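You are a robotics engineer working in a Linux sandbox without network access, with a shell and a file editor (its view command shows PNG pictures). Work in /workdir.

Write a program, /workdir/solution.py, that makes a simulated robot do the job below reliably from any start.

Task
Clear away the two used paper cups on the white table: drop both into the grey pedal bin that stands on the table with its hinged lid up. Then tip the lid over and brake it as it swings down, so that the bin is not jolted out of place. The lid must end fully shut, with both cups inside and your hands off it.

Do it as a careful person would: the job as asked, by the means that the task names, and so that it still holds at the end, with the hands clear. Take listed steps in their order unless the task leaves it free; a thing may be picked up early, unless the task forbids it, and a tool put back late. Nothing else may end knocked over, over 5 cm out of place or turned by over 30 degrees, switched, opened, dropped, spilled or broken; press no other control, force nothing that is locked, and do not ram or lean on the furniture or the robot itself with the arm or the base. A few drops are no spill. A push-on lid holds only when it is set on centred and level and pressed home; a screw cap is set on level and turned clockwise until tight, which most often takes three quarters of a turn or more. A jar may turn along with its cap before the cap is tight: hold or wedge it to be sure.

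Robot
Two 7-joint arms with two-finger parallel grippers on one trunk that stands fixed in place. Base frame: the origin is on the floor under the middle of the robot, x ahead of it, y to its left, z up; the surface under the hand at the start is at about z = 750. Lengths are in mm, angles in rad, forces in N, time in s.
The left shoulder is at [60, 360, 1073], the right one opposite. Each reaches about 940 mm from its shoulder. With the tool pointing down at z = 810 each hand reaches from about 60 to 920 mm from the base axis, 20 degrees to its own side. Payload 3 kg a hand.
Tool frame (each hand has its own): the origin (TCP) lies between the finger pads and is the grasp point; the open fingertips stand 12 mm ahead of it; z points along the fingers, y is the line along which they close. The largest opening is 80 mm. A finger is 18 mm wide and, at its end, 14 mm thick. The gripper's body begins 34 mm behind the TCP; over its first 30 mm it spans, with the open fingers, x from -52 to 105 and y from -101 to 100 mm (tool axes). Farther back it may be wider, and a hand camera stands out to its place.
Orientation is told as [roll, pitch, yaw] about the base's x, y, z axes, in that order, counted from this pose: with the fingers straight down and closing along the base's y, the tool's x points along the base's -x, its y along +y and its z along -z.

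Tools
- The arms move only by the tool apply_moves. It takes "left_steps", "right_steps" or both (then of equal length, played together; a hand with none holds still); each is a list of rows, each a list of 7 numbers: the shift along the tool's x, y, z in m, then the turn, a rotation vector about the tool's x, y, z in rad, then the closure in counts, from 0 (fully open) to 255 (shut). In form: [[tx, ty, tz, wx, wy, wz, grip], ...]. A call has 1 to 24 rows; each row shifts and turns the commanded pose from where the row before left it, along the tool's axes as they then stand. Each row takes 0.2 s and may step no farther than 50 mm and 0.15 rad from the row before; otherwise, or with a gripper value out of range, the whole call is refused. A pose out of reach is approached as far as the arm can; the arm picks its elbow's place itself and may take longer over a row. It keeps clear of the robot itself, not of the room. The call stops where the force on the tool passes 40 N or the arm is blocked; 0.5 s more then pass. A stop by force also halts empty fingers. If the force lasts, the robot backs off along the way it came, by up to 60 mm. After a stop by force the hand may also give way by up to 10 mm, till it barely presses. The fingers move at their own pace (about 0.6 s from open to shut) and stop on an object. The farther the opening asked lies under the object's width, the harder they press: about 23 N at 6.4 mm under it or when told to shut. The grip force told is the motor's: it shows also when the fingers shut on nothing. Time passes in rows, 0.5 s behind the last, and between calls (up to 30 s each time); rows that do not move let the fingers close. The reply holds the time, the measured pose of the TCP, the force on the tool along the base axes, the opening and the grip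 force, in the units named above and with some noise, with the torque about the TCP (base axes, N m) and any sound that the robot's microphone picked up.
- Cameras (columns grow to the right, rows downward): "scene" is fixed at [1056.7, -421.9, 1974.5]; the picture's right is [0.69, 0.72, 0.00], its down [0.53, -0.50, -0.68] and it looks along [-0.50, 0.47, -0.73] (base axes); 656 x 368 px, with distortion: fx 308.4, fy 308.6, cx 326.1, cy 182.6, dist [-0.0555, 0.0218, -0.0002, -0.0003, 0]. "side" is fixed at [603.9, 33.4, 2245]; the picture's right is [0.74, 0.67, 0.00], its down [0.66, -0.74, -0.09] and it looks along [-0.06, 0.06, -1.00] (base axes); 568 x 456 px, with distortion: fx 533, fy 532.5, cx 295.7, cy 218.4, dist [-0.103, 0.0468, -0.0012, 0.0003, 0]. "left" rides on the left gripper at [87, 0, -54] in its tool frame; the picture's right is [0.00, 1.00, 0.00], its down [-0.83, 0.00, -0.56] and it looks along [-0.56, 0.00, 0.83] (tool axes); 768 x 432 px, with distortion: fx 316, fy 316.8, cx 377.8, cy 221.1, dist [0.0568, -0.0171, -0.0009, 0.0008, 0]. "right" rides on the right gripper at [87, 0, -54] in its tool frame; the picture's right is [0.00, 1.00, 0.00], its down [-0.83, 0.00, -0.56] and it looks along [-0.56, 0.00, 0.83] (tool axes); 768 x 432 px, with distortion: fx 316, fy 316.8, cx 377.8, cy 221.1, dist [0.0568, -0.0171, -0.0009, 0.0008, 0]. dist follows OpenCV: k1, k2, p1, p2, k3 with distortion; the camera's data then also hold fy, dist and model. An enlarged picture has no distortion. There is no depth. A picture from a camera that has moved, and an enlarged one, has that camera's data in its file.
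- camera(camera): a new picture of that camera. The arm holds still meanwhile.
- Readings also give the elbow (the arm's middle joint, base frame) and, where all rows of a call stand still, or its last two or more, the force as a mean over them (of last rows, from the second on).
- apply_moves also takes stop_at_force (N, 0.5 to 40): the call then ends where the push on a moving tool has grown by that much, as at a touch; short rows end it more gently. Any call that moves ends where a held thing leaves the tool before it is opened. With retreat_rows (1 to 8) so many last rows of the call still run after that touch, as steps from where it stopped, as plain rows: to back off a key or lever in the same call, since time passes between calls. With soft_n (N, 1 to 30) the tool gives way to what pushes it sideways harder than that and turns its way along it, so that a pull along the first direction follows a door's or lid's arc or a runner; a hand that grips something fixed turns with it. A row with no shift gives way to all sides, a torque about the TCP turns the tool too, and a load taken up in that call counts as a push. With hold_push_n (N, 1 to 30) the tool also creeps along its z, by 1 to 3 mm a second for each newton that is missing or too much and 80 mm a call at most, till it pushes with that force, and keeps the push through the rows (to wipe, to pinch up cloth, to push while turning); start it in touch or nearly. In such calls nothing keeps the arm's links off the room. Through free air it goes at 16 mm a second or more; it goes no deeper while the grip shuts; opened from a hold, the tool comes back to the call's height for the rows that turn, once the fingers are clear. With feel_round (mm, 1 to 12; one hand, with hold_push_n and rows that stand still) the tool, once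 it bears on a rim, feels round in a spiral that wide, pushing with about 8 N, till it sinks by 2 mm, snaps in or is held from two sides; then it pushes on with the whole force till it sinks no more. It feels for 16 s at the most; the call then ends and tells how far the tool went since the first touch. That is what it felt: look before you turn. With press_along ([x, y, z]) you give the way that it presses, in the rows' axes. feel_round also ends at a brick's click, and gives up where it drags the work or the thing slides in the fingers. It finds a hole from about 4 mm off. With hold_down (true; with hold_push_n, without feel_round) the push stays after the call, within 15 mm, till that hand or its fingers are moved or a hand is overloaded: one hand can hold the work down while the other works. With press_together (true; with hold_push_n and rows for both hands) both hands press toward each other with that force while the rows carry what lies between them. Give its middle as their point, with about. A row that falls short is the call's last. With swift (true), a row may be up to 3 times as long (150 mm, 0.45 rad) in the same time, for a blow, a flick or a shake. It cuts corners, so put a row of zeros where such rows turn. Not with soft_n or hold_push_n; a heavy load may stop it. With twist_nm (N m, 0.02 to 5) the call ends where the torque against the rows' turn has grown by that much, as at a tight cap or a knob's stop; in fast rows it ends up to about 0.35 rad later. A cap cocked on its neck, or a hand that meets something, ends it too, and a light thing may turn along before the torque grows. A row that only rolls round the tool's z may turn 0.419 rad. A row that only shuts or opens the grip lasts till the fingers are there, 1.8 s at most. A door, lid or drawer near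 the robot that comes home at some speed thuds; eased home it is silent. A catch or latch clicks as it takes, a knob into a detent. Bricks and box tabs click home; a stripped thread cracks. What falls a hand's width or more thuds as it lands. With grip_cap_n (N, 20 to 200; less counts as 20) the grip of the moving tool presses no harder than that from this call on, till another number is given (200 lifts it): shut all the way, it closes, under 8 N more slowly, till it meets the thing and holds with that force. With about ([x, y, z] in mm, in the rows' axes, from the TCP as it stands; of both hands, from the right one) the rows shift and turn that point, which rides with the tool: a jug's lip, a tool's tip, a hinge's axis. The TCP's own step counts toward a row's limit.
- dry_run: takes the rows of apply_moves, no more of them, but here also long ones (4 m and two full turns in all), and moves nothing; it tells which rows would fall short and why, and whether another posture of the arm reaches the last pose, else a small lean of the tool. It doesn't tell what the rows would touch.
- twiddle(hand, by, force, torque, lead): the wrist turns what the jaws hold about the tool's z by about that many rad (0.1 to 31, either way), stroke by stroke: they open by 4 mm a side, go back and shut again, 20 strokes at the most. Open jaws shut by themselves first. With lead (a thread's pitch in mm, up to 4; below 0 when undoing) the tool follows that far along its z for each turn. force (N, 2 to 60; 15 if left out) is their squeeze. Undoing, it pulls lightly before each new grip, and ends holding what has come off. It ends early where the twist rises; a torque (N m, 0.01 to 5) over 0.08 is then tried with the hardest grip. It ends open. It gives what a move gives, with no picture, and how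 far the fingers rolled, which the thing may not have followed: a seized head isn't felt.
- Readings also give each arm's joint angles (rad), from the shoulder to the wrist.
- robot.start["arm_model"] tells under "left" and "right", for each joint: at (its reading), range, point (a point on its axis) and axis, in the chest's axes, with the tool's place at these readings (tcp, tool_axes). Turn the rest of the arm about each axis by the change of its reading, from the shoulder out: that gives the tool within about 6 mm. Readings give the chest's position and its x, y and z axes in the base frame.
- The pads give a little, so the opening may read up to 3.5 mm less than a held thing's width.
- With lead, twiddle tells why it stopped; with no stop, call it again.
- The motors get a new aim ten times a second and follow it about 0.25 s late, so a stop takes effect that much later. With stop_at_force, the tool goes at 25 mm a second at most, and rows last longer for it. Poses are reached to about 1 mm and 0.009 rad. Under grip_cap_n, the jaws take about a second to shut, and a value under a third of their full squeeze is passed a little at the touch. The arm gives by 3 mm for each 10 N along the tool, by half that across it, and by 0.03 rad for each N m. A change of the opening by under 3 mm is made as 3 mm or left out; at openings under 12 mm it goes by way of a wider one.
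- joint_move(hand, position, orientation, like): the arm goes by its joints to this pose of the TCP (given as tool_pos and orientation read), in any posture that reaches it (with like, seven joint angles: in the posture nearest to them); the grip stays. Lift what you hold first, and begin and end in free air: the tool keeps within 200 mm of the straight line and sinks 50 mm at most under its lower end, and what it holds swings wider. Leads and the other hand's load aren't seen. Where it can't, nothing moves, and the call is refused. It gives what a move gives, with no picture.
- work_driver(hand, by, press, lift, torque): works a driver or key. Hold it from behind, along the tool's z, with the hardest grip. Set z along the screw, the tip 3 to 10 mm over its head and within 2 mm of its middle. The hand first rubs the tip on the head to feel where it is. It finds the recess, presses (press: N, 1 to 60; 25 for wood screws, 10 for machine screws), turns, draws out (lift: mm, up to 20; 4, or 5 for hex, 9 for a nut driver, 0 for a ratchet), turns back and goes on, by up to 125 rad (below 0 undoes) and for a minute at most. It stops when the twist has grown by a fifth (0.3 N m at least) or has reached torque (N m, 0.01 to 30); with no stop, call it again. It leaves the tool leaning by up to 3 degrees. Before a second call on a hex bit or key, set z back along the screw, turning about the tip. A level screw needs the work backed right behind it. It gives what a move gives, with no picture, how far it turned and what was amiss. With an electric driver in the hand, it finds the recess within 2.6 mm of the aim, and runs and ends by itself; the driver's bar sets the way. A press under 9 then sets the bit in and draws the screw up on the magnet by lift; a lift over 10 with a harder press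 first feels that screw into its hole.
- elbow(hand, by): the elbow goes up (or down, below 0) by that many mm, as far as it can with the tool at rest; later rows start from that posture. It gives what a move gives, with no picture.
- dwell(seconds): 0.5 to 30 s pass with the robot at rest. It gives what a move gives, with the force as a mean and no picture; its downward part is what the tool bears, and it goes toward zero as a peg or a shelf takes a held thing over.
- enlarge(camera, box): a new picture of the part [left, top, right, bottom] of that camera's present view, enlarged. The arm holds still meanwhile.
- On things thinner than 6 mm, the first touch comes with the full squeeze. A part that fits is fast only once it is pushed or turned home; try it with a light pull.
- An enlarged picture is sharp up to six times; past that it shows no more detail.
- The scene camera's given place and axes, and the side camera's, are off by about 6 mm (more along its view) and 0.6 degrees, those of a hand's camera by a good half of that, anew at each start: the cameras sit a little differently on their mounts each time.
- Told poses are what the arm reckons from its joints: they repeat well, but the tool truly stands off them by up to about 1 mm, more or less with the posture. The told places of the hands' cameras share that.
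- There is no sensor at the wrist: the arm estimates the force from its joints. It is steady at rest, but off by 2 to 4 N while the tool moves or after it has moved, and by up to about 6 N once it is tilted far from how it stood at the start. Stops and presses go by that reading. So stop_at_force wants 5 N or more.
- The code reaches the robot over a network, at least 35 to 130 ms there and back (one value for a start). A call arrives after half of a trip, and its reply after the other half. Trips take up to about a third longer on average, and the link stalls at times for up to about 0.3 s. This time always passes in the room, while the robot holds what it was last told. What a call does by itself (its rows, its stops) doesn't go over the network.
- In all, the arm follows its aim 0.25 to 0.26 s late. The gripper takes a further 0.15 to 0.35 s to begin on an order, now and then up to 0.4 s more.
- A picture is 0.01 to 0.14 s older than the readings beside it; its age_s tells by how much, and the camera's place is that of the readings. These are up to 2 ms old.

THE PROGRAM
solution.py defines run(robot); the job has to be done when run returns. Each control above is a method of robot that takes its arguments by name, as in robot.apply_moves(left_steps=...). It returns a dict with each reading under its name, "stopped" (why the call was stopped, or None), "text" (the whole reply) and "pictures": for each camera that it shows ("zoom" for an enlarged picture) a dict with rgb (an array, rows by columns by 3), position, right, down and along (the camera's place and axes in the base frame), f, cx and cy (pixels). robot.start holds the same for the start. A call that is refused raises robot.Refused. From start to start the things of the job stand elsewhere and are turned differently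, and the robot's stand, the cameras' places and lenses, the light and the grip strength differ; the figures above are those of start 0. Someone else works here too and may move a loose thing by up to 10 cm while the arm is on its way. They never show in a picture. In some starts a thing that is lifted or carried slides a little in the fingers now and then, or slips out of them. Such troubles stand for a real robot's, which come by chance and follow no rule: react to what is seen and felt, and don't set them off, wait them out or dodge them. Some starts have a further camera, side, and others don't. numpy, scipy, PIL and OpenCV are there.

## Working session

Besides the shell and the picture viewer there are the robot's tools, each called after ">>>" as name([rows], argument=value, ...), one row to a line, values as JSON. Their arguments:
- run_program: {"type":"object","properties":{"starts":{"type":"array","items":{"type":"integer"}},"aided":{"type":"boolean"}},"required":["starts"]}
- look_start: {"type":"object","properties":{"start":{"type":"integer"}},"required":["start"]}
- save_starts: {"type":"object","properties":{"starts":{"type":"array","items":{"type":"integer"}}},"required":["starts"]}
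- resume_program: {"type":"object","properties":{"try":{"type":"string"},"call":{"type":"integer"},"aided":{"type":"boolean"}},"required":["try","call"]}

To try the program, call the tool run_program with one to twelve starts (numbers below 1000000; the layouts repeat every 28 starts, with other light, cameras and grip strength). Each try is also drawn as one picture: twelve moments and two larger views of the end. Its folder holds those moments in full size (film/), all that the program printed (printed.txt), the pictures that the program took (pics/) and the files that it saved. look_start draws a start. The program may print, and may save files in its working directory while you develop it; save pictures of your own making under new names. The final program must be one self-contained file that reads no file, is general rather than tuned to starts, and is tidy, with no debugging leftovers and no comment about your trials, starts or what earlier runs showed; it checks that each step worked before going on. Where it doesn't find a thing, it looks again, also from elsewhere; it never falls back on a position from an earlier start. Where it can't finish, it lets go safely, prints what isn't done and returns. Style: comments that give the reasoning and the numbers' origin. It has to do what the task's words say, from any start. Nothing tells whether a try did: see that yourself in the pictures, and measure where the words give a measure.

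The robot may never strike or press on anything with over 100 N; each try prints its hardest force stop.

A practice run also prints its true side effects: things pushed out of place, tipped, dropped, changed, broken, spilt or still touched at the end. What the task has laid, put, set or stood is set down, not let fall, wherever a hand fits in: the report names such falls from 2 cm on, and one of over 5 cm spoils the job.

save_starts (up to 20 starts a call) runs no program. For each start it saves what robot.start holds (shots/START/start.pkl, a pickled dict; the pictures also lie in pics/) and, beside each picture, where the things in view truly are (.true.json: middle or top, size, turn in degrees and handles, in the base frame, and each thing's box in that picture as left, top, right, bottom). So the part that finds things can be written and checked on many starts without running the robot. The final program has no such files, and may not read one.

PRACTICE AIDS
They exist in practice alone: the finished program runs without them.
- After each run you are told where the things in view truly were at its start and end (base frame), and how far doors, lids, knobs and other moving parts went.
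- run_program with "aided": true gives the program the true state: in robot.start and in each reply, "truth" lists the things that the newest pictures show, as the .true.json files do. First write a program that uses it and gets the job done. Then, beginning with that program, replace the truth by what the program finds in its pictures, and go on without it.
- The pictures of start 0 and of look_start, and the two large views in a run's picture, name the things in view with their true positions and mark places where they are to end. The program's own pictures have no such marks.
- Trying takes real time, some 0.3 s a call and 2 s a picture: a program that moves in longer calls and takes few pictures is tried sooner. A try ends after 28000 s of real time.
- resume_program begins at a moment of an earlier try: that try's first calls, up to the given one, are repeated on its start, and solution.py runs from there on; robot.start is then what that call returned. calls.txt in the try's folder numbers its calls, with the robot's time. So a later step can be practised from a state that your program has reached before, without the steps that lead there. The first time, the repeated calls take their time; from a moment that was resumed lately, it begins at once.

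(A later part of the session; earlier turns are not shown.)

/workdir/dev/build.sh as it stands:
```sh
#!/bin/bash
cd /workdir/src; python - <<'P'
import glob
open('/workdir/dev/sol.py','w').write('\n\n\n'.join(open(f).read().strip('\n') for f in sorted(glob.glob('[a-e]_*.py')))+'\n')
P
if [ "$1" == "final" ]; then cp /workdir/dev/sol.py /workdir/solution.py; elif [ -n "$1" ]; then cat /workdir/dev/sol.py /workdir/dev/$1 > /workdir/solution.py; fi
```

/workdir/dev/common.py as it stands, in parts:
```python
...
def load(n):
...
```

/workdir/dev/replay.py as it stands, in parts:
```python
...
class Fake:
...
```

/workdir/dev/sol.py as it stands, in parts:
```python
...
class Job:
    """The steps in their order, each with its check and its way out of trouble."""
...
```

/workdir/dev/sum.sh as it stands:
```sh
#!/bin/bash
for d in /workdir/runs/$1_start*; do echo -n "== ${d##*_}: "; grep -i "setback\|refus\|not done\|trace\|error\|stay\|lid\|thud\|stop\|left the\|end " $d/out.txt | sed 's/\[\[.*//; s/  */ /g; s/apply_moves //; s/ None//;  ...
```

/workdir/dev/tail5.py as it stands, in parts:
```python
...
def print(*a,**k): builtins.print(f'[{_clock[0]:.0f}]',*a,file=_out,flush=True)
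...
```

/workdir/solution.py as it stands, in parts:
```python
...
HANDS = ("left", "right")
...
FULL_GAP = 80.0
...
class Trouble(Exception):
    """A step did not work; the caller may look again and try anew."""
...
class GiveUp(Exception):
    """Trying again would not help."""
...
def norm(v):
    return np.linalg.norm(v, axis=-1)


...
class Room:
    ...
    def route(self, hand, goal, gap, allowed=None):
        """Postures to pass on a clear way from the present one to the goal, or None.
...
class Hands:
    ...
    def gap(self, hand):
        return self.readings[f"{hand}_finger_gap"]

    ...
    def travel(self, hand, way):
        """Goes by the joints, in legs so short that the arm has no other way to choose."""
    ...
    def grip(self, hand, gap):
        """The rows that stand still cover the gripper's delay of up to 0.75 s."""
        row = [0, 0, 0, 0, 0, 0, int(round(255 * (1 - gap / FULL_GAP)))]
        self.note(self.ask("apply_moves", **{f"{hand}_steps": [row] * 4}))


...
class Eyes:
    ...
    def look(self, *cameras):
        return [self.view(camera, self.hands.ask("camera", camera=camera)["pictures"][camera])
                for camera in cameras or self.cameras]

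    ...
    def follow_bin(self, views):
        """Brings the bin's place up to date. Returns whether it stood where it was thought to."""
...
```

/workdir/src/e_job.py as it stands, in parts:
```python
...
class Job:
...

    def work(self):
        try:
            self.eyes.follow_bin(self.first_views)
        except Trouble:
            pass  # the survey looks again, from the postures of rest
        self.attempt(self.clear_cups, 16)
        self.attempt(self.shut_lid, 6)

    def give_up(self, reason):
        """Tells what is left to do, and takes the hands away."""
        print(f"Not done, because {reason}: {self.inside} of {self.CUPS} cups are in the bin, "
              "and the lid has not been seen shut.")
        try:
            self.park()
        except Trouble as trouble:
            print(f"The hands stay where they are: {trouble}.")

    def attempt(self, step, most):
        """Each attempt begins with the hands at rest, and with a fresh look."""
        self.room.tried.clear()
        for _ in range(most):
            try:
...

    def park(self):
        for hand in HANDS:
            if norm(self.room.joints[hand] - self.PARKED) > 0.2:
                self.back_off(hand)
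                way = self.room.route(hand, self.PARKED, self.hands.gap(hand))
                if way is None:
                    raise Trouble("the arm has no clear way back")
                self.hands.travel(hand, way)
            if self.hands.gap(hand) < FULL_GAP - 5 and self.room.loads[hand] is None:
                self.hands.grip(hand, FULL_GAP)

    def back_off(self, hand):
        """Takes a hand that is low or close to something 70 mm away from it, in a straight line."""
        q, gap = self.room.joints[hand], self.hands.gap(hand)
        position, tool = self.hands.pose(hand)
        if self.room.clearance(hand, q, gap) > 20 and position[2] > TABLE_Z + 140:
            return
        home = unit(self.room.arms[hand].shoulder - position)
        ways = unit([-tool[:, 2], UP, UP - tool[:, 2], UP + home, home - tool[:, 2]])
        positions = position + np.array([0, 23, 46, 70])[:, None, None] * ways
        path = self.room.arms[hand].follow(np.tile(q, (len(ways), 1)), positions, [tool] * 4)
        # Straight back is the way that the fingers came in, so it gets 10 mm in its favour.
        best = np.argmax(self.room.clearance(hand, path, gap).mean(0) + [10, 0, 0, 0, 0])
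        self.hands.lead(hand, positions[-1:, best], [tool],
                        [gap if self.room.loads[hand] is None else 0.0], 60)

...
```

```bash
cd /workdir && python - <<'E'
p='src/e_job.py'; s=open(p).read()
old=s[s.index("    def work(self):"):s.index("    def give_up(self")]
new='''    def work(self):
        for views in self.look_round():
            try:
                self.eyes.follow_bin(views)
                break
            except Trouble as trouble:
                print(f"Setback: {trouble}.")
        else:
            raise GiveUp("the open bin is not to be seen")
        self.attempt(self.clear_cups, 16)
        self.attempt(self.shut_lid, 6)

    def look_round(self):
        """The first views; then those with the resting arms turned outward, inward and ahead."""
        yield self.first_views
        for heading in (-0.6, 0.6, 0.0):
            for hand in HANDS:
                self.go(hand, self.PARKED + [heading, 0, 0, 0, 0, 0, 0])
            yield self.eyes.look()

'''
s=s.replace(old,new)
old=s[s.index("    def park(self):"):s.index("    def back_off(self")]
new='''    def go(self, hand, posture):
        way = self.room.route(hand, posture, self.hands.gap(hand))
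        if way is None:
            raise Trouble("the arm has no clear way to its rest")
        self.hands.travel(hand, way)

    def park(self):
        for hand in HANDS:
            if norm(self.room.joints[hand] - self.PARKED) > 0.2:
                self.back_off(hand)
                self.go(hand, self.PARKED)
            if self.hands.gap(hand) < FULL_GAP - 5 and self.room.loads[hand] is None:
                self.hands.grip(hand, FULL_GAP)

'''
s=s.replace(old,new).lstrip('\n')
open(p,'w').write(s)
E
cp dev/tail5.py dev/tail11.py; cat >> dev/tail11.py <<'E'

_run2=run
def run(robot):
    robot.start['pictures'].pop('side',None)
    print('cameras',list(robot.start['pictures']))
    _run2(robot)
E
cp dev/tail11.py dev/tail12.py; cat >> dev/tail12.py <<'E'

_fails=[3]; _find=find_bin
def find_bin(*a):
    b,m,q=_find(*a); print('find_bin',round(q,2),round(b.x),round(b.y))
    _fails[0]-=1
    return b,m,q*(_fails[0]<0)
E
dev/build.sh tail12.py; tail -25 solution.py
```

```text
        def f(**k):
            try: r=getattr(s.r,n)(**k)
            except s.r.Refused as e: print('REFUSED',n,e,k if n=='joint_move' else ''); raise
            _truth(r); _clock[0]=r.get('clock',_clock[0])
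            if r.get('heard') or r.get('stopped'): print('   ',n,r.get('heard'),r.get('stopped'),[r[h+'_tool_pos'] for h in HANDS])
            s.log.append((n,k,r)); return r
        return f
_run=run
def run(robot):
    R=_Robot(robot); t=time.time()
    try: _run(R)
    except Exception: print(traceback.format_exc())
    print('end',f'{time.time()-t:.0f}s real, {time.process_time():.0f} cpu'); pickle.dump((robot.start,R.log),open('log.pkl','wb'))

_run2=run
def run(robot):
    robot.start['pictures'].pop('side',None)
    print('cameras',list(robot.start['pictures']))
    _run2(robot)

_fails=[3]; _find=find_bin
def find_bin(*a):
    b,m,q=_find(*a); print('find_bin',round(q,2),round(b.x),round(b.y))
    _fails[0]-=1
    return b,m,q*(_fails[0]<0)
```

>>> run_program(starts=[2037,2038], aided=true)

```text
start 2037: the program ran to its end; ended at 205 s after 111 calls; force stops 0; side effects: none; picture: runs/038_start2037/film.png
truly, at the start (base frame, mm): paper cup middle [441.0, 193.0, 793.0], turned -28.0 degrees; bin top [869.0, 438.0, 774.0], turned 48.0 degrees; paper cup middle [473.0, 509.0, 793.0], turned -96.0 degrees; pedal bin lid middle [760.0, 538.0, 1224.0], turned to 94.0 degrees (shut 0.0, open 94.0)
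truly, at the end (base frame, mm): paper cup middle [867.0, 386.0, 842.0], turned -141.0 degrees; bin top [869.0, 438.0, 774.0], turned 48.0 degrees; paper cup middle [867.0, 386.0, 817.0], turned -146.0 degrees; pedal bin lid middle [870.0, 437.0, 1113.0], turned to -0.0 degrees (shut 0.0, open 94.0)
truly, parts that move: pedal bin lid turns from 0 (shut) to 94 (open) degrees: 94 at the start, -0 to 94 on the way, -0 at the end; pedal turns from 0 (shut) to 6 (open) degrees: -0 at the start, -0 to -0 on the way, -0 at the end

start 2038: the program ran to its end; ended at 188 s after 105 calls; force stops 0; side effects: none; picture: runs/038_start2038/film.png
truly, at the start (base frame, mm): paper cup middle [614.0, -271.0, 793.0], turned 9.0 degrees; bin top [736.0, -54.0, 774.0], turned -12.0 degrees; paper cup middle [280.0, 98.0, 793.0], turned -116.0 degrees; pedal bin lid middle [768.0, 91.0, 1224.0], turned to 94.0 degrees (shut 0.0, open 94.0)
truly, at the end (base frame, mm): paper cup middle [726.0, 24.0, 817.0], turned -31.0 degrees; bin top [736.0, -54.0, 774.0], turned -12.0 degrees; paper cup middle [673.0, -36.0, 805.0], turned -2.0 degrees; pedal bin lid middle [736.0, -55.0, 1113.0], turned to -0.0 degrees (shut 0.0, open 94.0)
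truly, parts that move: pedal bin lid turns from 0 (shut) to 94 (open) degrees: 94 at the start, -0 to 94 on the way, -0 at the end; pedal turns from 0 (shut) to 6 (open) degrees: -0 at the start, -0 to -0 on the way, -0 at the end
```

```bash
cd /workdir; for d in runs/038*; do echo == $d; sed 's/\[\[.*//' $d/out.txt | cut -c1-100 | tr '\n' ';'; echo; done; dev/build.sh tail11.py
```

```text
== runs/038_start2037
[0] cameras ['scene', 'right', 'left'];[0] find_bin 0.77 866 434;[0] Setback: the open bin was not seen.;[6] find_bin 0.72 866 433;[6] Setback: the open bin was not seen.;[15] find_bin 0.76 866 435;[15] Setback: the open bin was not seen.;[19] find_bin 0.75 864 435;[19] bin False err front -2.3 side -5.7 head -0.4;[19]   fresh q0.79 d0.6 h0.0;[19] bin True err front -2.1 side -4.5 head -0.4;[19] survey 2 ['upr(436,190) s0.89 e6', 'upr(472,505) s0.88 e4'] 13s;[19] choose upr(472,505) s0.88 e4 left  cost 3.6 lean 7 7s;[47]   at left [512. 528. 922.] cost 3.6 lean 7 0s;[47]   fit 1 upr(474,507) s0.92 e2;[51]   fit 1 upr(474,507) s0.84 e2;[74]   at left [ 826.  370. 1208.] cost 3.4 lean 30 0s;[74]   fresh q0.77 d4.9 h-0.3;[74] bin True err front -0.2 side -1.3 head -0.5;[80]     apply_moves thud None ;[93]   fresh q0.79 d3.9 h0.0;[93] bin True err front -0.2 side -1.4 head -0.4;[93] survey 1 ['upr(441,194) s0.90 e1'] 6s;[93] choose upr(441,194) s0.90 e1 left  cost 3.7 lean 7 6s;[114]   at left [481. 217. 922.] cost 3.7 lean 7 0s;[114]   fit 1 upr(443,189) s0.92 e4;[118]   fit 1 upr(443,189) s0.82 e4;[137]   at left [ 847.  343. 1201.] cost 3.2 lean 30 0s;[137]   fresh q0.75 d1.7 h-0.4;[137] bin True err front -0.2 side -0.8 head -0.4;[142]     apply_moves thud None ;[156]   fresh q0.79 d4.6 h-0.1;[156] bin True err front -0.2 side -0.9 head -0.4;[156] survey 0 []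 6s;[156] lid 94 true 94.0;[156]   fresh q0.79 d4.4 h-0.1;[156] bin True err front -0.2 side -1.1 head -0.3;[171]   at left [ 645.  408. 1272.] cost 4.6 lean 61 0s;[171]   fresh q0.80 d2.2 h0.1;[171] bin True err front -0.3 side -0.5 head -0.3;[180] lid 58 true 58.1;[189]     apply_moves None stopped in row 16 (left hand): the force on the tool changed by as much a;[204] lid 0 true -0.0;[204]   fresh q0.76 d3.4 h-0.7;[204] end 236s real, 51 cpu;
== runs/038_start2038
[0] cameras ['scene', 'right', 'left'];[0] find_bin 0.72 735 -53;[0] Setback: the open bin was not seen.;[9] find_bin 0.75 735 -56;[9] Setback: the open bin was not seen.;[16] find_bin 0.73 737 -51;[16] Setback: the open bin was not seen.;[20] find_bin 0.74 735 -53;[20] bin False err front -1.2 side -1.0 head -0.3;[20]   fresh q0.78 d0.3 h0.0;[20] bin True err front -1.4 side -1.4 head -0.3;[20] survey 2 ['upr(279,103) s0.87 e5', 'upr(610,-267) s0.84 e6'] 11s;[20] choose upr(279,103) s0.87 e5 right  cost 1.8 lean 7 3s;[45]   at right [325. 103. 922.] cost 1.8 lean 7 0s;[45]   fit 1 upr(277,100) s0.93 e4;[48]   fit 1 upr(277,98) s0.84 e3;[62]   at right [ 742.  -82. 1211.] cost 1.3 lean 15 0s;[62]   fresh q0.77 d1.6 h0.2;[62] bin True err front -1.9 side -1.1 head -0.3;[67]     apply_moves thud None ;[77]   fresh q0.77 d0.7 h-0.0;[77] bin True err front -1.7 side -1.4 head -0.3;[77] survey 1 ['upr(614,-267) s0.82 e4'] 6s;[77] choose upr(614,-267) s0.82 e4 right  cost 2.9 lean 7 3s;[93]   at right [ 591. -227.  922.] cost 2.9 lean 7 0s;[93]   fit 1 upr(614,-270) s0.80 e1;[98]   fit 1 upr(614,-270) s0.63 e1;[111]   at right [ 706.  -37. 1207.] cost 1.3 lean 15 0s;[111]   fresh q0.78 d1.4 h0.1;[111] bin True err front -1.1 side -1.1 head -0.2;[117]     apply_moves thud None ;[126]   fresh q0.77 d0.1 h-0.1;[126]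 bin True err front -1.0 side -1.2 head -0.2;[126] survey 0 [] 7s;[126] lid 94 true 94.0;[126]   fresh q0.77 d0.2 h-0.1;[126] bin True err front -1.0 side -1.3 head -0.2;[146]   at left [ 696.  107. 1413.] cost 1.6 lean 40 0s;[146]   fresh q0.79 d3.3 h-0.3;[146] bin True err front 0.0 side -2.3 head -0.4;[156] lid 60 true 60.2;[188] lid 0 true -0.0;[188]   fresh q0.76 d1.8 h-1.4;[188] end 217s real, 45 cpu;
```

View /workdir/runs/038_start2037/film.png

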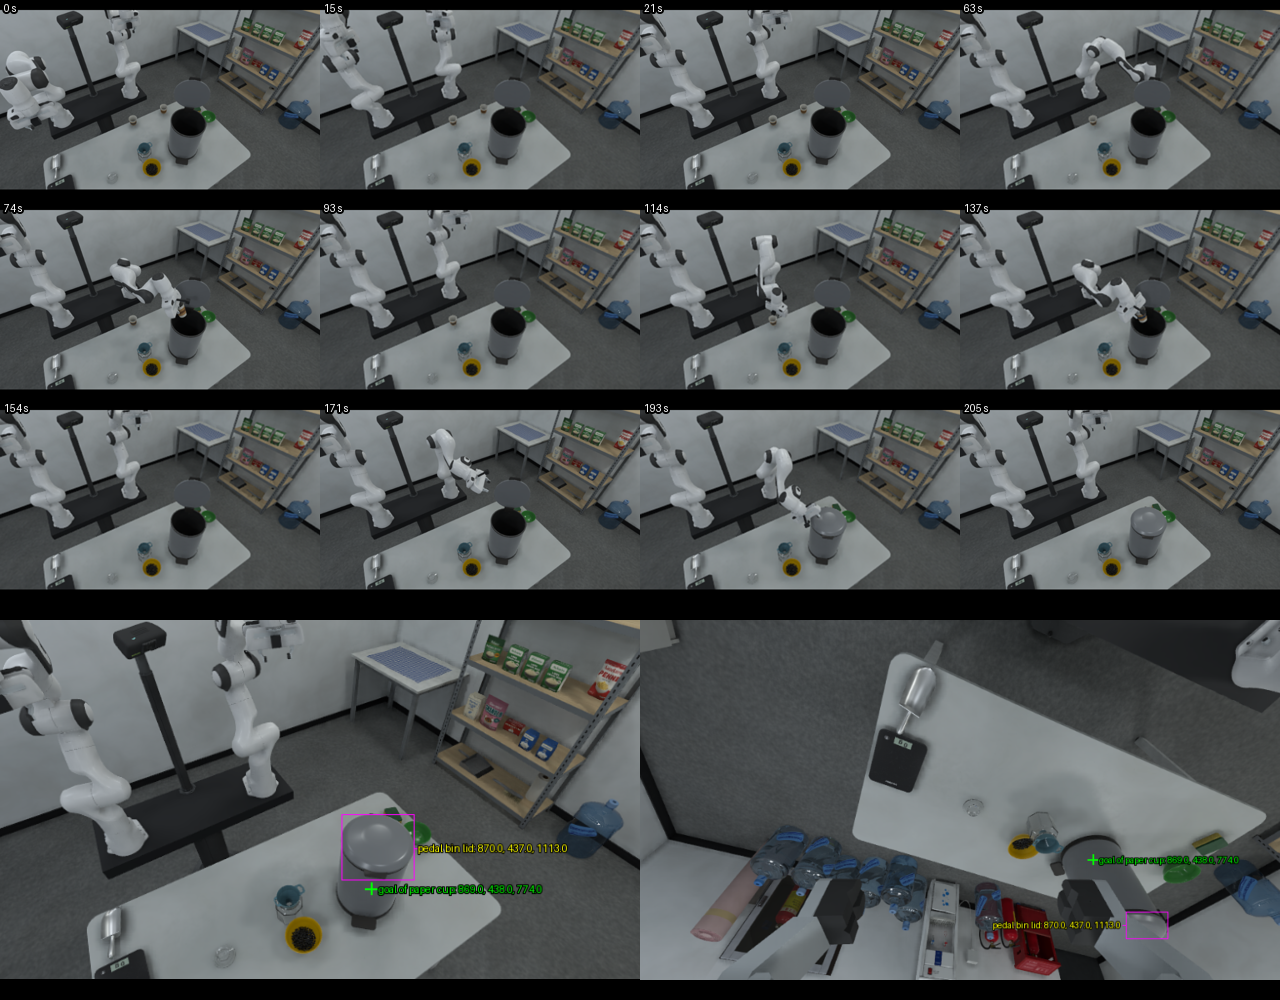

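>>> run_program(starts=[2039,2040,2041,2042,2043,2044,2045,2046,2048,2049,2050,2051], aided=true)

```text
start 2039: the program ran to its end; ended at 172 s after 97 calls; force stops 0; side effects: none; picture: runs/039_start2039/film.png
truly, at the start (base frame, mm): paper cup middle [489.0, -219.0, 793.0], turned -146.0 degrees; bin top [661.0, 35.0, 774.0], turned -179.0 degrees; paper cup middle [290.0, 40.0, 793.0], turned 25.0 degrees; pedal bin lid middle [663.0, -113.0, 1224.0], turned to 94.0 degrees (shut 0.0, open 94.0)
truly, at the end (base frame, mm): paper cup middle [646.0, -19.0, 805.0], turned 178.0 degrees; bin top [661.0, 35.0, 774.0], turned -179.0 degrees; paper cup middle [686.0, 90.0, 805.0], turned 133.0 degrees; pedal bin lid middle [661.0, 36.0, 1113.0], turned to -0.0 degrees (shut 0.0, open 94.0)
truly, parts that move: pedal bin lid turns from 0 (shut) to 94 (open) degrees: 94 at the start, -0 to 94 on the way, -0 at the end; pedal turns from 0 (shut) to 6 (open) degrees: -0 at the start, -0 to -0 on the way, -0 at the end

start 2040: the program ran to its end; ended at 213 s after 97 calls; force stops 0; side effects: none; picture: runs/039_start2040/film.png
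truly, at the start (base frame, mm): paper cup middle [340.0, -199.0, 793.0], turned -27.0 degrees; bin top [654.0, 139.0, 774.0], turned 47.0 degrees; paper cup middle [335.0, 378.0, 793.0], turned -71.0 degrees; pedal bin lid middle [546.0, 240.0, 1224.0], turned to 94.0 degrees (shut 0.0, open 94.0)
truly, at the end (base frame, mm): paper cup middle [711.0, 139.0, 805.0], turned -99.0 degrees; bin top [654.0, 139.0, 774.0], turned 47.0 degrees; paper cup middle [683.0, 77.0, 817.0], turned -78.0 degrees; pedal bin lid middle [655.0, 138.0, 1113.0], turned to -0.0 degrees (shut 0.0, open 94.0)
truly, parts that move: pedal bin lid turns from 0 (shut) to 94 (open) degrees: 94 at the start, -0 to 94 on the way, -0 at the end; pedal turns from 0 (shut) to 6 (open) degrees: -0 at the start, -0 to -0 on the way, -0 at the end

start 2041: the program ran to its end; ended at 196 s after 111 calls; force stops 0; side effects: none; picture: runs/039_start2041/film.png
truly, at the start (base frame, mm): paper cup middle [438.0, -176.0, 793.0], turned -43.0 degrees; bin top [725.0, 94.0, 774.0], turned -81.0 degrees; paper cup middle [510.0, 187.0, 793.0], turned -16.0 degrees; pedal bin lid middle [871.0, 116.0, 1224.0], turned to 94.0 degrees (shut 0.0, open 94.0)
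truly, at the end (base frame, mm): paper cup middle [665.0, 121.0, 805.0], turned 55.0 degrees; bin top [725.0, 94.0, 774.0], turned -81.0 degrees; paper cup middle [777.0, 70.0, 805.0], turned -94.0 degrees; pedal bin lid middle [724.0, 94.0, 1113.0], turned to -0.0 degrees (shut 0.0, open 94.0)
truly, parts that move: pedal bin lid turns from 0 (shut) to 94 (open) degrees: 94 at the start, -0 to 94 on the way, -0 at the end; pedal turns from 0 (shut) to 6 (open) degrees: -0 at the start, -0 to -0 on the way, -0 at the end

start 2042: the program ran to its end; ended at 173 s after 90 calls; force stops 0; side effects: none; picture: runs/039_start2042/film.png
truly, at the start (base frame, mm): paper cup middle [438.0, -5.0, 793.0], turned 93.0 degrees; paper cup middle [273.0, 201.0, 793.0], turned 31.0 degrees; pedal bin lid middle [699.0, -235.0, 1224.0], turned to 94.0 degrees (shut 0.0, open 94.0)
truly, at the end (base frame, mm): paper cup middle [613.0, -52.0, 805.0], turned 105.0 degrees; paper cup middle [695.0, -140.0, 804.0], turned -154.0 degrees; pedal bin lid middle [657.0, -92.0, 1113.0], turned to -0.0 degrees (shut 0.0, open 94.0)
truly, parts that move: pedal bin lid turns from 0 (shut) to 94 (open) degrees: 94 at the start, -0 to 94 on the way, -0 at the end; pedal turns from 0 (shut) to 6 (open) degrees: -0 at the start, -0 to -0 on the way, -0 at the end

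start 2043: the program ran to its end; ended at 171 s after 95 calls; force stops 0; side effects: none; picture: runs/039_start2043/film.png
truly, at the start (base frame, mm): paper cup middle [423.0, -371.0, 793.0], turned 15.0 degrees; bin top [710.0, -25.0, 774.0], turned -127.0 degrees; paper cup middle [374.0, -157.0, 793.0], turned 91.0 degrees; pedal bin lid middle [828.0, -114.0, 1224.0], turned to 94.0 degrees (shut 0.0, open 94.0)
truly, at the end (base frame, mm): paper cup middle [761.0, 5.0, 805.0], turned -68.0 degrees; bin top [710.0, -25.0, 774.0], turned -127.0 degrees; paper cup middle [649.0, -46.0, 804.0], turned -62.0 degrees; pedal bin lid middle [709.0, -24.0, 1113.0], turned to -0.0 degrees (shut 0.0, open 94.0)
truly, parts that move: pedal bin lid turns from 0 (shut) to 94 (open) degrees: 94 at the start, -0 to 94 on the way, -0 at the end; pedal turns from 0 (shut) to 6 (open) degrees: -0 at the start, -0 to -0 on the way, -0 at the end

start 2044: the program ran to its end; ended at 192 s after 95 calls; force stops 0; side effects: none; picture: runs/039_start2044/film.png
truly, at the start (base frame, mm): paper cup middle [394.0, -148.0, 793.0], turned -152.0 degrees; bin top [790.0, 147.0, 774.0], turned 34.0 degrees; paper cup middle [487.0, 112.0, 793.0], turned 24.0 degrees; pedal bin lid middle [707.0, 270.0, 1224.0], turned to 94.0 degrees (shut 0.0, open 94.0)
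truly, at the end (base frame, mm): paper cup middle [842.0, 122.0, 842.0], turned 146.0 degrees; bin top [790.0, 147.0, 774.0], turned 34.0 degrees; paper cup middle [842.0, 122.0, 817.0], turned -156.0 degrees; pedal bin lid middle [791.0, 146.0, 1113.0], turned to -0.0 degrees (shut 0.0, open 94.0)
truly, parts that move: pedal bin lid turns from 0 (shut) to 94 (open) degrees: 94 at the start, -0 to 94 on the way, -0 at the end; pedal turns from 0 (shut) to 6 (open) degrees: -0 at the start, -0 to -0 on the way, -0 at the end

start 2045: the program ran to its end; ended at 164 s after 90 calls; force stops 0; side effects: none; picture: runs/039_start2045/film.png
truly, at the start (base frame, mm): paper cup middle [273.0, -124.0, 793.0], turned -8.0 degrees; paper cup middle [364.0, 200.0, 793.0], turned -79.0 degrees; pedal bin lid middle [753.0, -156.0, 1224.0], turned to 94.0 degrees (shut 0.0, open 94.0)
truly, at the end (base frame, mm): paper cup middle [585.0, -129.0, 817.0], turned 66.0 degrees; paper cup middle [595.0, -224.0, 805.0], turned -149.0 degrees; pedal bin lid middle [604.0, -164.0, 1113.0], turned to -0.0 degrees (shut 0.0, open 94.0)
truly, parts that move: pedal bin lid turns from 0 (shut) to 94 (open) degrees: 94 at the start, -0 to 94 on the way, -0 at the end; pedal turns from 0 (shut) to 6 (open) degrees: -0 at the start, -0 to -0 on the way, -0 at the end

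start 2046: the program ran to its end; ended at 179 s after 99 calls; force stops 0; side effects: none; picture: runs/039_start2046/film.png
truly, at the start (base frame, mm): paper cup middle [395.0, -226.0, 793.0], turned 72.0 degrees; bin top [624.0, -6.0, 774.0], turned 171.0 degrees; paper cup middle [357.0, 191.0, 793.0], turned 42.0 degrees; pedal bin lid middle [600.0, -152.0, 1224.0], turned to 94.0 degrees (shut 0.0, open 94.0)
truly, at the end (base frame, mm): paper cup middle [570.0, -22.0, 805.0], turned 124.0 degrees; bin top [624.0, -6.0, 774.0], turned 171.0 degrees; paper cup middle [682.0, 11.0, 804.0], turned 112.0 degrees; pedal bin lid middle [624.0, -5.0, 1113.0], turned to -0.0 degrees (shut 0.0, open 94.0)
truly, parts that move: pedal bin lid turns from 0 (shut) to 94 (open) degrees: 94 at the start, -0 to 94 on the way, -0 at the end; pedal turns from 0 (shut) to 6 (open) degrees: -0 at the start, -0 to -0 on the way, -0 at the end

start 2048: the program ran to its end; ended at 301 s after 163 calls; force stops 0; side effects: none; picture: runs/039_start2048/film.png
truly, at the start (base frame, mm): paper cup middle [307.0, -86.0, 793.0], turned -24.0 degrees; bin top [716.0, 3.0, 774.0], turned -117.0 degrees; paper cup middle [316.0, 43.0, 793.0], turned 48.0 degrees; pedal bin lid middle [848.0, -63.0, 1224.0], turned to 94.0 degrees (shut 0.0, open 94.0)
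truly, at the end (base frame, mm): paper cup middle [778.0, -9.0, 805.0], turned -49.0 degrees; bin top [716.0, 3.0, 774.0], turned -116.0 degrees; paper cup middle [732.0, 72.0, 804.0], turned 82.0 degrees; pedal bin lid middle [715.0, 3.0, 1113.0], turned to -0.0 degrees (shut 0.0, open 94.0)
truly, parts that move: pedal bin lid turns from 0 (shut) to 94 (open) degrees: 94 at the start, -0 to 94 on the way, -0 at the end; pedal turns from 0 (shut) to 6 (open) degrees: -0 at the start, -0 to -0 on the way, -0 at the end

start 2049: the program ran to its end; ended at 174 s after 92 calls; force stops 0; side effects: none; picture: runs/039_start2049/film.png
truly, at the start (base frame, mm): paper cup middle [418.0, -166.0, 793.0], turned 160.0 degrees; bin top [570.0, 117.0, 774.0], turned 8.0 degrees; paper cup middle [253.0, 253.0, 793.0], turned 97.0 degrees; pedal bin lid middle [549.0, 263.0, 1224.0], turned to 94.0 degrees (shut 0.0, open 94.0)
truly, at the end (base frame, mm): paper cup middle [528.0, 68.0, 805.0], turned -52.0 degrees; bin top [570.0, 117.0, 774.0], turned 8.0 degrees; paper cup middle [605.0, 156.0, 805.0], turned 35.0 degrees; pedal bin lid middle [570.0, 116.0, 1113.0], turned to -0.0 degrees (shut 0.0, open 94.0)
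truly, parts that move: pedal bin lid turns from 0 (shut) to 94 (open) degrees: 94 at the start, -0 to 94 on the way, -0 at the end; pedal turns from 0 (shut) to 6 (open) degrees: -0 at the start, -0 to -0 on the way, -0 at the end

start 2050: the program ran to its end; ended at 192 s after 94 calls; force stops 0; side effects: none; picture: runs/039_start2050/film.png
truly, at the start (base frame, mm): paper cup middle [438.0, -117.0, 793.0], turned -170.0 degrees; bin top [726.0, 57.0, 774.0], turned 37.0 degrees; paper cup middle [324.0, 166.0, 793.0], turned 41.0 degrees; pedal bin lid middle [638.0, 176.0, 1224.0], turned to 94.0 degrees (shut 0.0, open 94.0)
truly, at the end (base frame, mm): paper cup middle [789.0, 64.0, 805.0], turned 88.0 degrees; bin top [726.0, 57.0, 774.0], turned 37.0 degrees; paper cup middle [674.0, 56.0, 805.0], turned 81.0 degrees; pedal bin lid middle [727.0, 56.0, 1113.0], turned to -0.0 degrees (shut 0.0, open 94.0)
truly, parts that move: pedal bin lid turns from 0 (shut) to 94 (open) degrees: 94 at the start, -0 to 94 on the way, -0 at the end; pedal turns from 0 (shut) to 6 (open) degrees: -0 at the start, -0 to -0 on the way, -0 at the end

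start 2051: the program ran to its end; ended at 189 s after 104 calls; force stops 0; side effects: none; picture: runs/039_start2051/film.png
truly, at the start (base frame, mm): paper cup middle [308.0, -424.0, 793.0], turned -175.0 degrees; bin top [782.0, -114.0, 774.0], turned -120.0 degrees; paper cup middle [318.0, 198.0, 793.0], turned 65.0 degrees; pedal bin lid middle [911.0, -187.0, 1224.0], turned to 94.0 degrees (shut 0.0, open 94.0)
truly, at the end (base frame, mm): paper cup middle [794.0, -38.0, 817.0], turned 58.0 degrees; bin top [782.0, -114.0, 774.0], turned -119.0 degrees; paper cup middle [819.0, -107.0, 805.0], turned 109.0 degrees; pedal bin lid middle [781.0, -113.0, 1113.0], turned to -0.0 degrees (shut 0.0, open 94.0)
truly, parts that move: pedal bin lid turns from 0 (shut) to 94 (open) degrees: 94 at the start, -0 to 94 on the way, -0 at the end; pedal turns from 0 (shut) to 6 (open) degrees: -0 at the start, -0 to -0 on the way, -0 at the end
```

```bash
cd /workdir; dev/sum.sh 039; grep -H "fit 1" runs/0[2-9]*/out.txt | sed 's/runs\///; s/\/out.txt:/ /' | awk '{print $6,$7,$5,$1,$2}' | sort | awk '$1<"s0.74"' | tr '\n' ';'; grep -h "fit 1" runs/0[2-9]*/out.txt | wc -l
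```

```text
== start2039: [54] thud ;[108] thud ;[117] lid 94 t 94.0;[143] lid 60 t 60.0;[172] lid 0 t -0.0;[172] end 310s real, 44 cpu;
== start2040: [69] thud ;[153] thud ;[162] lid 94 t 94.0;[185] lid 62 t 60.4;[213] lid 0 t -0.0;[213] end 389s real, 76 cpu;
== start2041: [33] the cup is no longer as it was seen.;[84] thud ;[132] thud ;[142] lid 94 t 94.0;[166] lid 62 t 60.9;[196] lid 0 t -0.0;[196] end 317s real, 43 cpu;
== start2042: [55] thud ;[107] thud ;[116] lid 94 t 94.0;[142] lid 62 t 60.7;[173] lid 0 t -0.0;[173] end 303s real, 45 cpu;
== start2043: [57] thud ;[109] thud ;[119] lid 94 t 94.0;[143] lid 60 t 59.7;[171] lid 0 t -0.0;[171] end 281s real, 37 cpu;
== start2044: [62] thud ;[122] thud ;[135] lid 94 t 94.0;[161] lid 60 t 59.8;[191] lid 0 t -0.0;[191] end 323s real, 49 cpu;
== start2045: [51] thud ;[98] thud ;[105] lid 94 t 94.0;[136] lid 66 t 61.1;[164] lid 0 t -0.0;[164] end 297s real, 42 cpu;
== start2046: [59] thud ;[112] thud ;[124] lid 94 t 94.0;[149] lid 60 t 59.9;[179] lid 0 t -0.0;[179] end 302s real, 42 cpu;
== start2048: [46] joint_move thud stopped (right hand): the held thing left the tool; the commanded pose is now the measured one ;[48] the cup slipped out of the fingers.;[81] the cup is no longer as it was seen.;[127] joint_move thud stopped (left hand): the held thing left the tool; the commanded pose is now the measured one ;[129] the cup slipped out of the fingers.;[181] thud ;[233] thud ;[242] lid 94 t 94.0;[270] lid 60 t 60.5;[300] lid 0 t -0.0;[300] end 454s real, 82 cpu;
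== start2049: [56] thud ;[110] thud ;[120] lid 94 t 94.0;[145] lid 60 t 60.4;[174] lid 0 t -0.0;[174] end 293s real, 46 cpu;
== start2050: [65] thud ;[130] thud ;[141] lid 94 t 94.0;[163] lid 60 t 60.4;[192] lid 0 t -0.0;[192] end 342s real, 57 cpu;
== start2051: [56] thud ;[107] thud ;[115] lid 94 t 94.0;[130] REFUSED joint_move it found no way there; nothing moved {'hand': 'right', 'position': [701.4197880458253, -77.86384570336793;[130] joint_move was refused: it found no way there; nothing moved.;[133] lid 94 t 94.0;[159] lid 60 t 59.7;[189] lid 0 t -0.0;[189] end 310s real, 46 cpu;
s0.18 e94 lyi(457,-174) 039_start2041 [33];s0.27 e68 lyi(439,-255) 037_start2036 [52];s0.32 e62 lyi(375,-165) 024_start24 [46];s0.34 e121 lyi(492,43) 037_start2031 [112];s0.39 e122 lyi(268,-82) 035_start2020 [94];s0.39 e47 lyi(341,-118) 039_start2048 [81];s0.43 e130 lyi(351,226) 024_start2 [40];s0.43 e21 lyi(774,-327) 024_start16 [40];s0.43 e66 lyi(293,-137) 035_start2017 [43];s0.44 e56 lyi(391,-22) 035_start2028 [49];s0.45 e-1 lyi(207,205) 035_start2026 [250];s0.50 e41 lyi(258,-139) 037_start2017 [46];s0.51 e42 upt(711,-232) 035_start2027 [89];s0.58 e769 upr(141,-835) 035_start2026 [149];s0.62 e336 upr(137,-862) 035_start2026 [224];s0.62 e337 upr(135,-862) 035_start2026 [260];s0.62 e337 upr(135,-862) 035_start2026 [260];s0.62 e359 upr(138,-862) 035_start2026 [157];s0.62 e774 upr(137,-838) 035_start2026 [106];s0.63 e1 upr(614,-270) 038_start2038 [98];s0.63 e336 upr(138,-862) 035_start2026 [260];s0.63 e359 upr(138,-862) 035_start2026 [124];s0.63 e359 upr(138,-862) 035_start2026 [78];s0.64 e774 upr(145,-859) 035_start2026 [102];s0.65 e3 lyi(619,48) 037_start2029 [150];s0.66 e20 lyi(302,198) 035_start2022 [115];s0.69 e4 upr(914,-236) 037_start2031 [217];s0.70 e1 upr(437,-5) 039_start2042 [38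];s0.72 e1 upr(274,200) 039_start2042 [86];s0.72 e1 upr(310,-202) 035_start2017 [77];s0.72 e3 upr(335,381) 039_start2040 [116];s0.73 e2 upr(337,378) 024_start24 [153];278
```

```bash
cd /workdir; dev/build.sh final; awk 'length>100' solution.py; wc -l solution.py; python -m pyflakes solution.py 2>&1 | head; grep -n -i "open(\|pickle\|truth\|debug\|todo\|trial\|layout\|run [0-9]\|start [0-9]" solution.py; grep -n "print(" solution.py; md5sum solution.py; cp solution.py dev/final_candidate.py; cat dev/inside.py
```

```text
1767 solution.py
python3.13: No module named pyflakes
1448:                print(f"Setback: {trouble}.")
1464:        print(f"Not done, because {reason}: {self.inside} of {self.CUPS} cups are in the bin, "
1469:            print(f"The hands stay where they are: {trouble}.")
1479:                print(f"Setback: {trouble}.")
1557:        print("A cup fell at the bin's mouth and is not on the table: it is taken to be inside.")
1641:                print(f"Setback: {trouble}.")
1744:            print("The lid was heard to land: it was not braked to the very end.")
70ca17de06dc50ae546fc5255264eac5  solution.py
# contact sheet: the two best looks into the bin after the last drop, for each start of a run
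import sys,glob,json,re,os
from common import *
from sol import *
from PIL import Image,ImageDraw
ds=sum([sorted(glob.glob(f'/workdir/runs/{r}_start*'),key=lambda d:int(d.split('start')[-1])) for r in sys.argv[1:]],[])
S=120; W=Image.new('RGB',(S*8,S*((len(ds)+3)//4))); D=ImageDraw.Draw(W)
for i,d in enumerate(ds):
    n=int(d.split('start')[-1]); b=true_bin(load(n%28)[1])
    fs=[f for f in sorted(glob.glob(d+'/pics/*.json')) if 'zoom' not in f]
    k=len([f for f in fs if '/000_' in f]); fs=fs[-5*k:-2*k]
    fl=b.foot+np.vstack([ring(r,50,16) for r in (30,60,90)]); C=[]
    for f in fs:
        p=json.load(open(f)); p['rgb']=np.asarray(Image.open(f[:-4]+'png').convert('RGB')); v=View('x',p,np.zeros((0,4)))
        if v.eye[2]<BIN_TOP+10: continue
        at=fl+(v.eye-fl)*((BIN_TOP-fl[:,2])/(v.eye[2]-fl[:,2]))[:,None]
        ok=(norm((at-b.foot)[:,:2])<112)&v.sees(fl)&~b.lid_hides(fl,v.eye,0.)&(sample(v.grey,v.project(fl))<-0.7)
        C.append((ok.mean(),f,v,p['rgb']))
    C.sort(key=lambda c:-c[0]); seen=[]
    for q,f,v,rgb in C:
        if any(norm(v.eye-e)<20 for e in seen) or len(seen)==2 or q==0: continue
        c=v.project(b.foot+[0,0,50]); h=140/v.pixel_size(b.foot+[0,0,50])
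        im=Image.fromarray((np.clip(rgb/110.,0,1)**0.6*255).astype('uint8')).crop((c[0]-h,c[1]-h,c[0]+h,c[1]+h)).resize((S-4,S-4),Image.BICUBIC)
        W.paste(im,((i%4*2+len(seen))*S,i//4*S)); seen.append(v.eye)
    D.text((i%4*2*S+2,i//4*S+2),str(n),fill='yellow')
W.save('/workdir/dev/inside.png')
```

>>> run_program(starts=[2999,3000,3001,3002,3003,3004,3005,3006,3007,3008])

```text
start 2999: the program ran to its end; ended at 91 s after 45 calls; force stops 0; side effects: none; picture: runs/040_start2999/film.png
truly, at the start (base frame, mm): paper cup middle [1359.0, -33.0, 793.0], turned -42.0 degrees; bin top [668.0, -8.0, 774.0], turned -60.0 degrees; paper cup middle [861.0, -132.0, 793.0], turned -85.0 degrees; pedal bin lid middle [795.0, 66.0, 1224.0], turned to 94.0 degrees (shut 0.0, open 94.0)
truly, at the end (base frame, mm): paper cup middle [1359.0, -33.0, 793.0], turned -42.0 degrees; bin top [668.0, -8.0, 774.0], turned -60.0 degrees; paper cup middle [705.0, -54.0, 820.0], turned -61.0 degrees; pedal bin lid middle [795.0, 66.0, 1224.0], turned to 94.0 degrees (shut 0.0, open 94.0)
truly, parts that move: pedal bin lid turns from 0 (shut) to 94 (open) degrees: 94 at the start, 94 to 94 on the way, 94 at the end; pedal turns from 0 (shut) to 6 (open) degrees: -0 at the start, -0 to -0 on the way, -0 at the end
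Not done, because a cup is out of reach: 1 of 2 cups are in the bin, and the lid has not been seen shut.

start 3000: the program ran to its end; ended at 180 s after 102 calls; force stops 0; side effects: none; picture: runs/040_start3000/film.png
truly, at the start (base frame, mm): paper cup middle [307.0, -86.0, 793.0], turned -24.0 degrees; bin top [716.0, 3.0, 774.0], turned -117.0 degrees; paper cup middle [316.0, 43.0, 793.0], turned 47.0 degrees; pedal bin lid middle [848.0, -63.0, 1224.0], turned to 94.0 degrees (shut 0.0, open 94.0)
truly, at the end (base frame, mm): pedal bin lid middle [715.0, 3.0, 1113.0], turned to -0.0 degrees (shut 0.0, open 94.0)
truly, parts that move: pedal bin lid turns from 0 (shut) to 94 (open) degrees: 94 at the start, -0 to 94 on the way, -0 at the end; pedal turns from 0 (shut) to 6 (open) degrees: -0 at the start, -0 to -0 on the way, -0 at the end

start 3001: the program ran to its end; ended at 217 s after 122 calls; force stops 0; side effects: none; picture: runs/040_start3001/film.png
truly, at the start (base frame, mm): paper cup middle [418.0, -166.0, 793.0], turned 160.0 degrees; bin top [570.0, 117.0, 774.0], turned 8.0 degrees; paper cup middle [253.0, 253.0, 793.0], turned 97.0 degrees; pedal bin lid middle [549.0, 263.0, 1224.0], turned to 94.0 degrees (shut 0.0, open 94.0)
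truly, at the end (base frame, mm): pedal bin lid middle [570.0, 116.0, 1113.0], turned to -0.0 degrees (shut 0.0, open 94.0)
truly, parts that move: pedal bin lid turns from 0 (shut) to 94 (open) degrees: 94 at the start, -0 to 94 on the way, -0 at the end; pedal turns from 0 (shut) to 6 (open) degrees: -0 at the start, -0 to -0 on the way, -0 at the end
Setback: the cup is no longer as it was seen.

start 3002: the program ran to its end; ended at 204 s after 103 calls; force stops 0; side effects: none; picture: runs/040_start3002/film.png
truly, at the start (base frame, mm): paper cup middle [438.0, -117.0, 793.0], turned -170.0 degrees; bin top [726.0, 57.0, 774.0], turned 37.0 degrees; paper cup middle [324.0, 166.0, 793.0], turned 41.0 degrees; pedal bin lid middle [638.0, 176.0, 1224.0], turned to 94.0 degrees (shut 0.0, open 94.0)
truly, at the end (base frame, mm): pedal bin lid middle [727.0, 56.0, 1113.0], turned to -0.0 degrees (shut 0.0, open 94.0)
truly, parts that move: pedal bin lid turns from 0 (shut) to 94 (open) degrees: 94 at the start, -0 to 94 on the way, -0 at the end; pedal turns from 0 (shut) to 6 (open) degrees: -0 at the start, -0 to -0 on the way, -0 at the end

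start 3003: the program ran to its end; ended at 233 s after 133 calls; force stops 0; side effects: none; picture: runs/040_start3003/film.png
truly, at the start (base frame, mm): paper cup middle [308.0, -424.0, 793.0], turned -175.0 degrees; bin top [782.0, -114.0, 774.0], turned -120.0 degrees; paper cup middle [318.0, 198.0, 793.0], turned 65.0 degrees; pedal bin lid middle [911.0, -187.0, 1224.0], turned to 94.0 degrees (shut 0.0, open 94.0)
truly, at the end (base frame, mm): pedal bin lid middle [781.0, -114.0, 1113.0], turned to -0.0 degrees (shut 0.0, open 94.0)
truly, parts that move: pedal bin lid turns from 0 (shut) to 94 (open) degrees: 94 at the start, -0 to 94 on the way, -0 at the end; pedal turns from 0 (shut) to 6 (open) degrees: -0 at the start, -0 to -0 on the way, -0 at the end
Setback: the cup slipped out of the fingers.
Setback: joint_move was refused: it found no way there; nothing moved.

start 3004: the program ran to its end; ended at 212 s after 119 calls; force stops 0; side effects: none; picture: runs/040_start3004/film.png
truly, at the start (base frame, mm): paper cup middle [383.0, -436.0, 793.0], turned 139.0 degrees; paper cup middle [287.0, 151.0, 793.0], turned -82.0 degrees; pedal bin lid middle [870.0, -85.0, 1224.0], turned to 94.0 degrees (shut 0.0, open 94.0)
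truly, at the end (base frame, mm): pedal bin lid middle [749.0, 2.0, 1113.0], turned to -0.0 degrees (shut 0.0, open 94.0)
truly, parts that move: pedal bin lid turns from 0 (shut) to 94 (open) degrees: 94 at the start, -0 to 94 on the way, -0 at the end; pedal turns from 0 (shut) to 6 (open) degrees: -0 at the start, -0 to -0 on the way, -0 at the end
Setback: the cup is no longer as it was seen.

start 3005: the program ran to its end; ended at 224 s after 119 calls; force stops 0; side effects: none; picture: runs/040_start3005/film.png
truly, at the start (base frame, mm): paper cup middle [446.0, -180.0, 793.0], turned 11.0 degrees; bin top [798.0, -42.0, 774.0], turned 10.0 degrees; paper cup middle [452.0, 165.0, 793.0], turned -99.0 degrees; pedal bin lid middle [772.0, 103.0, 1224.0], turned to 94.0 degrees (shut 0.0, open 94.0)
truly, at the end (base frame, mm): pedal bin lid middle [798.0, -43.0, 1113.0], turned to -0.0 degrees (shut 0.0, open 94.0)
truly, parts that move: pedal bin lid turns from 0 (shut) to 94 (open) degrees: 94 at the start, -0 to 94 on the way, -0 at the end; pedal turns from 0 (shut) to 6 (open) degrees: -0 at the start, -0 to -0 on the way, -0 at the end
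Setback: the cup is no longer as it was seen.

start 3006: the program ran to its end; ended at 347 s after 172 calls; force stops 0; side effects: none; picture: runs/040_start3006/film.png
truly, at the start (base frame, mm): paper cup middle [835.0, -152.0, 793.0], turned 159.0 degrees; paper cup middle [867.0, -580.0, 793.0], turned -74.0 degrees; pedal bin lid middle [468.0, -622.0, 1224.0], turned to 94.0 degrees (shut 0.0, open 94.0)
truly, at the end (base frame, mm): pedal bin lid middle [320.0, -602.0, 1113.0], turned to -0.0 degrees (shut 0.0, open 94.0)
truly, parts that move: pedal bin lid turns from 0 (shut) to 94 (open) degrees: 94 at the start, -0 to 94 on the way, -0 at the end; pedal turns from 0 (shut) to 6 (open) degrees: -0 at the start, -0 to -0 on the way, -0 at the end
Setback: the cup is no longer as it was seen.
Setback: the cup slipped out of the fingers.

start 3007: the program ran to its end; ended at 170 s after 98 calls; force stops 0; side effects: none; picture: runs/040_start3007/film.png
truly, at the start (base frame, mm): paper cup middle [678.0, -218.0, 793.0], turned -157.0 degrees; bin top [545.0, 49.0, 774.0], turned -24.0 degrees; paper cup middle [291.0, 31.0, 793.0], turned 15.0 degrees; pedal bin lid middle [606.0, 184.0, 1224.0], turned to 94.0 degrees (shut 0.0, open 94.0)
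truly, at the end (base frame, mm): pedal bin lid middle [545.0, 48.0, 1113.0], turned to -0.0 degrees (shut 0.0, open 94.0)
truly, parts that move: pedal bin lid turns from 0 (shut) to 94 (open) degrees: 94 at the start, -0 to 94 on the way, -0 at the end; pedal turns from 0 (shut) to 6 (open) degrees: -0 at the start, -0 to -0 on the way, -0 at the end

start 3008: the program ran to its end; ended at 223 s after 108 calls; force stops 0; side effects: none; picture: runs/040_start3008/film.png
truly, at the start (base frame, mm): paper cup middle [431.0, -18.0, 793.0], turned -140.0 degrees; paper cup middle [360.0, 297.0, 793.0], turned 13.0 degrees; pedal bin lid middle [506.0, 403.0, 1224.0], turned to 94.0 degrees (shut 0.0, open 94.0)
truly, at the end (base frame, mm): pedal bin lid middle [644.0, 348.0, 1113.0], turned to -0.0 degrees (shut 0.0, open 94.0)
truly, parts that move: pedal bin lid turns from 0 (shut) to 94 (open) degrees: 94 at the start, -0 to 94 on the way, -0 at the end; pedal turns from 0 (shut) to 6 (open) degrees: -0 at the start, -0 to -0 on the way, -0 at the end
```

```bash
cd /workdir/dev; python inside.py 040; python - <<'E'
from replay import *
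s,L=pickle.load(open('../runs/039_start2051/log.pkl','rb'))
print([l for l in open('../runs/039_start2051/out.txt') if 'REFUSED' in l][0][:600])
for n,k,r in L:
    if n=='joint_move' and 115<r['clock']<152:
        h=k['hand']; print(r['clock'],h,np.round(k['position']),np.round(k['like'],2),np.round(r[h+'_joint angles'],2))
a=Job(Fake(s)).room.arms['right']; print(a.low,a.high)
E
grep -l "no way there" ../runs/*/printed.txt ../runs/*/out.txt 2>/dev/null | tr '\n' ' '
```

```text
[130] REFUSED joint_move it found no way there; nothing moved {'hand': 'right', 'position': [701.4197880458253, -77.86384570336793, 1412.917519754026], 'orientation': [-0.10868693659040651, -0.6980788316202475, 1.3596101736770692], 'like': [-0.4216498312844621, 0.7383402193307961, 1.5113735169522133, 0.8820452228981566, -0.47599816667233874, 1.4181775419893814, -0.6516805512241729]}

129.5 right [ 576. -207. 1426.] [-0.31  0.12  0.75  1.04 -0.24  1.88 -0.6 ] [-0.18  0.11  0.6   1.04 -0.22  1.89 -0.61]
131.5 right [ 445. -319. 1497.] [-0.19 -0.2   0.3   1.12 -0.11  2.12 -0.58] [-0.17 -0.2   0.29  1.12 -0.11  2.12 -0.58]
132.9 right [ 267. -402. 1539.] [-0.2  -0.5   0.    1.2   0.    2.35 -0.55] [-0.2  -0.5   0.    1.2   0.    2.35 -0.55]
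141.6 right [ 275. -496. 1628.] [ 0.62 -0.65 -0.42  1.05 -0.21  2.03 -0.57] [ 0.6  -0.65 -0.42  1.05 -0.19  2.02 -0.59]
143.4 right [ 468. -588. 1615.] [ 1.45 -0.81 -0.84  0.89 -0.42  1.71 -0.6 ] [ 1.22 -0.58 -1.12  0.9   0.05  1.67 -0.78]
146.7 right [ 758. -429. 1478.] [ 2.28 -0.96 -1.26  0.74 -0.63  1.38 -0.62] [ 2.28 -0.94 -1.29  0.73 -0.61  1.39 -0.63]
147.8 right [ 834. -320. 1321.] [ 2.42 -1.22 -1.27  0.92 -0.78  1.26 -0.72] [ 2.41 -1.21 -1.29  0.93 -0.75  1.24 -0.72]
[-2.86234 -1.72788 -2.86234  0.10472 -2.86234 -0.57596 -3.64774] [2.86234 1.72788 2.86234 3.03687 2.86234 3.12414 2.07694]
../runs/003_start0/printed.txt ../runs/004_start0/printed.txt ../runs/040_start3003/printed.txt ../runs/007_start7/out.txt ../runs/016_start18/out.txt ../runs/039_start2051/out.txt 
```

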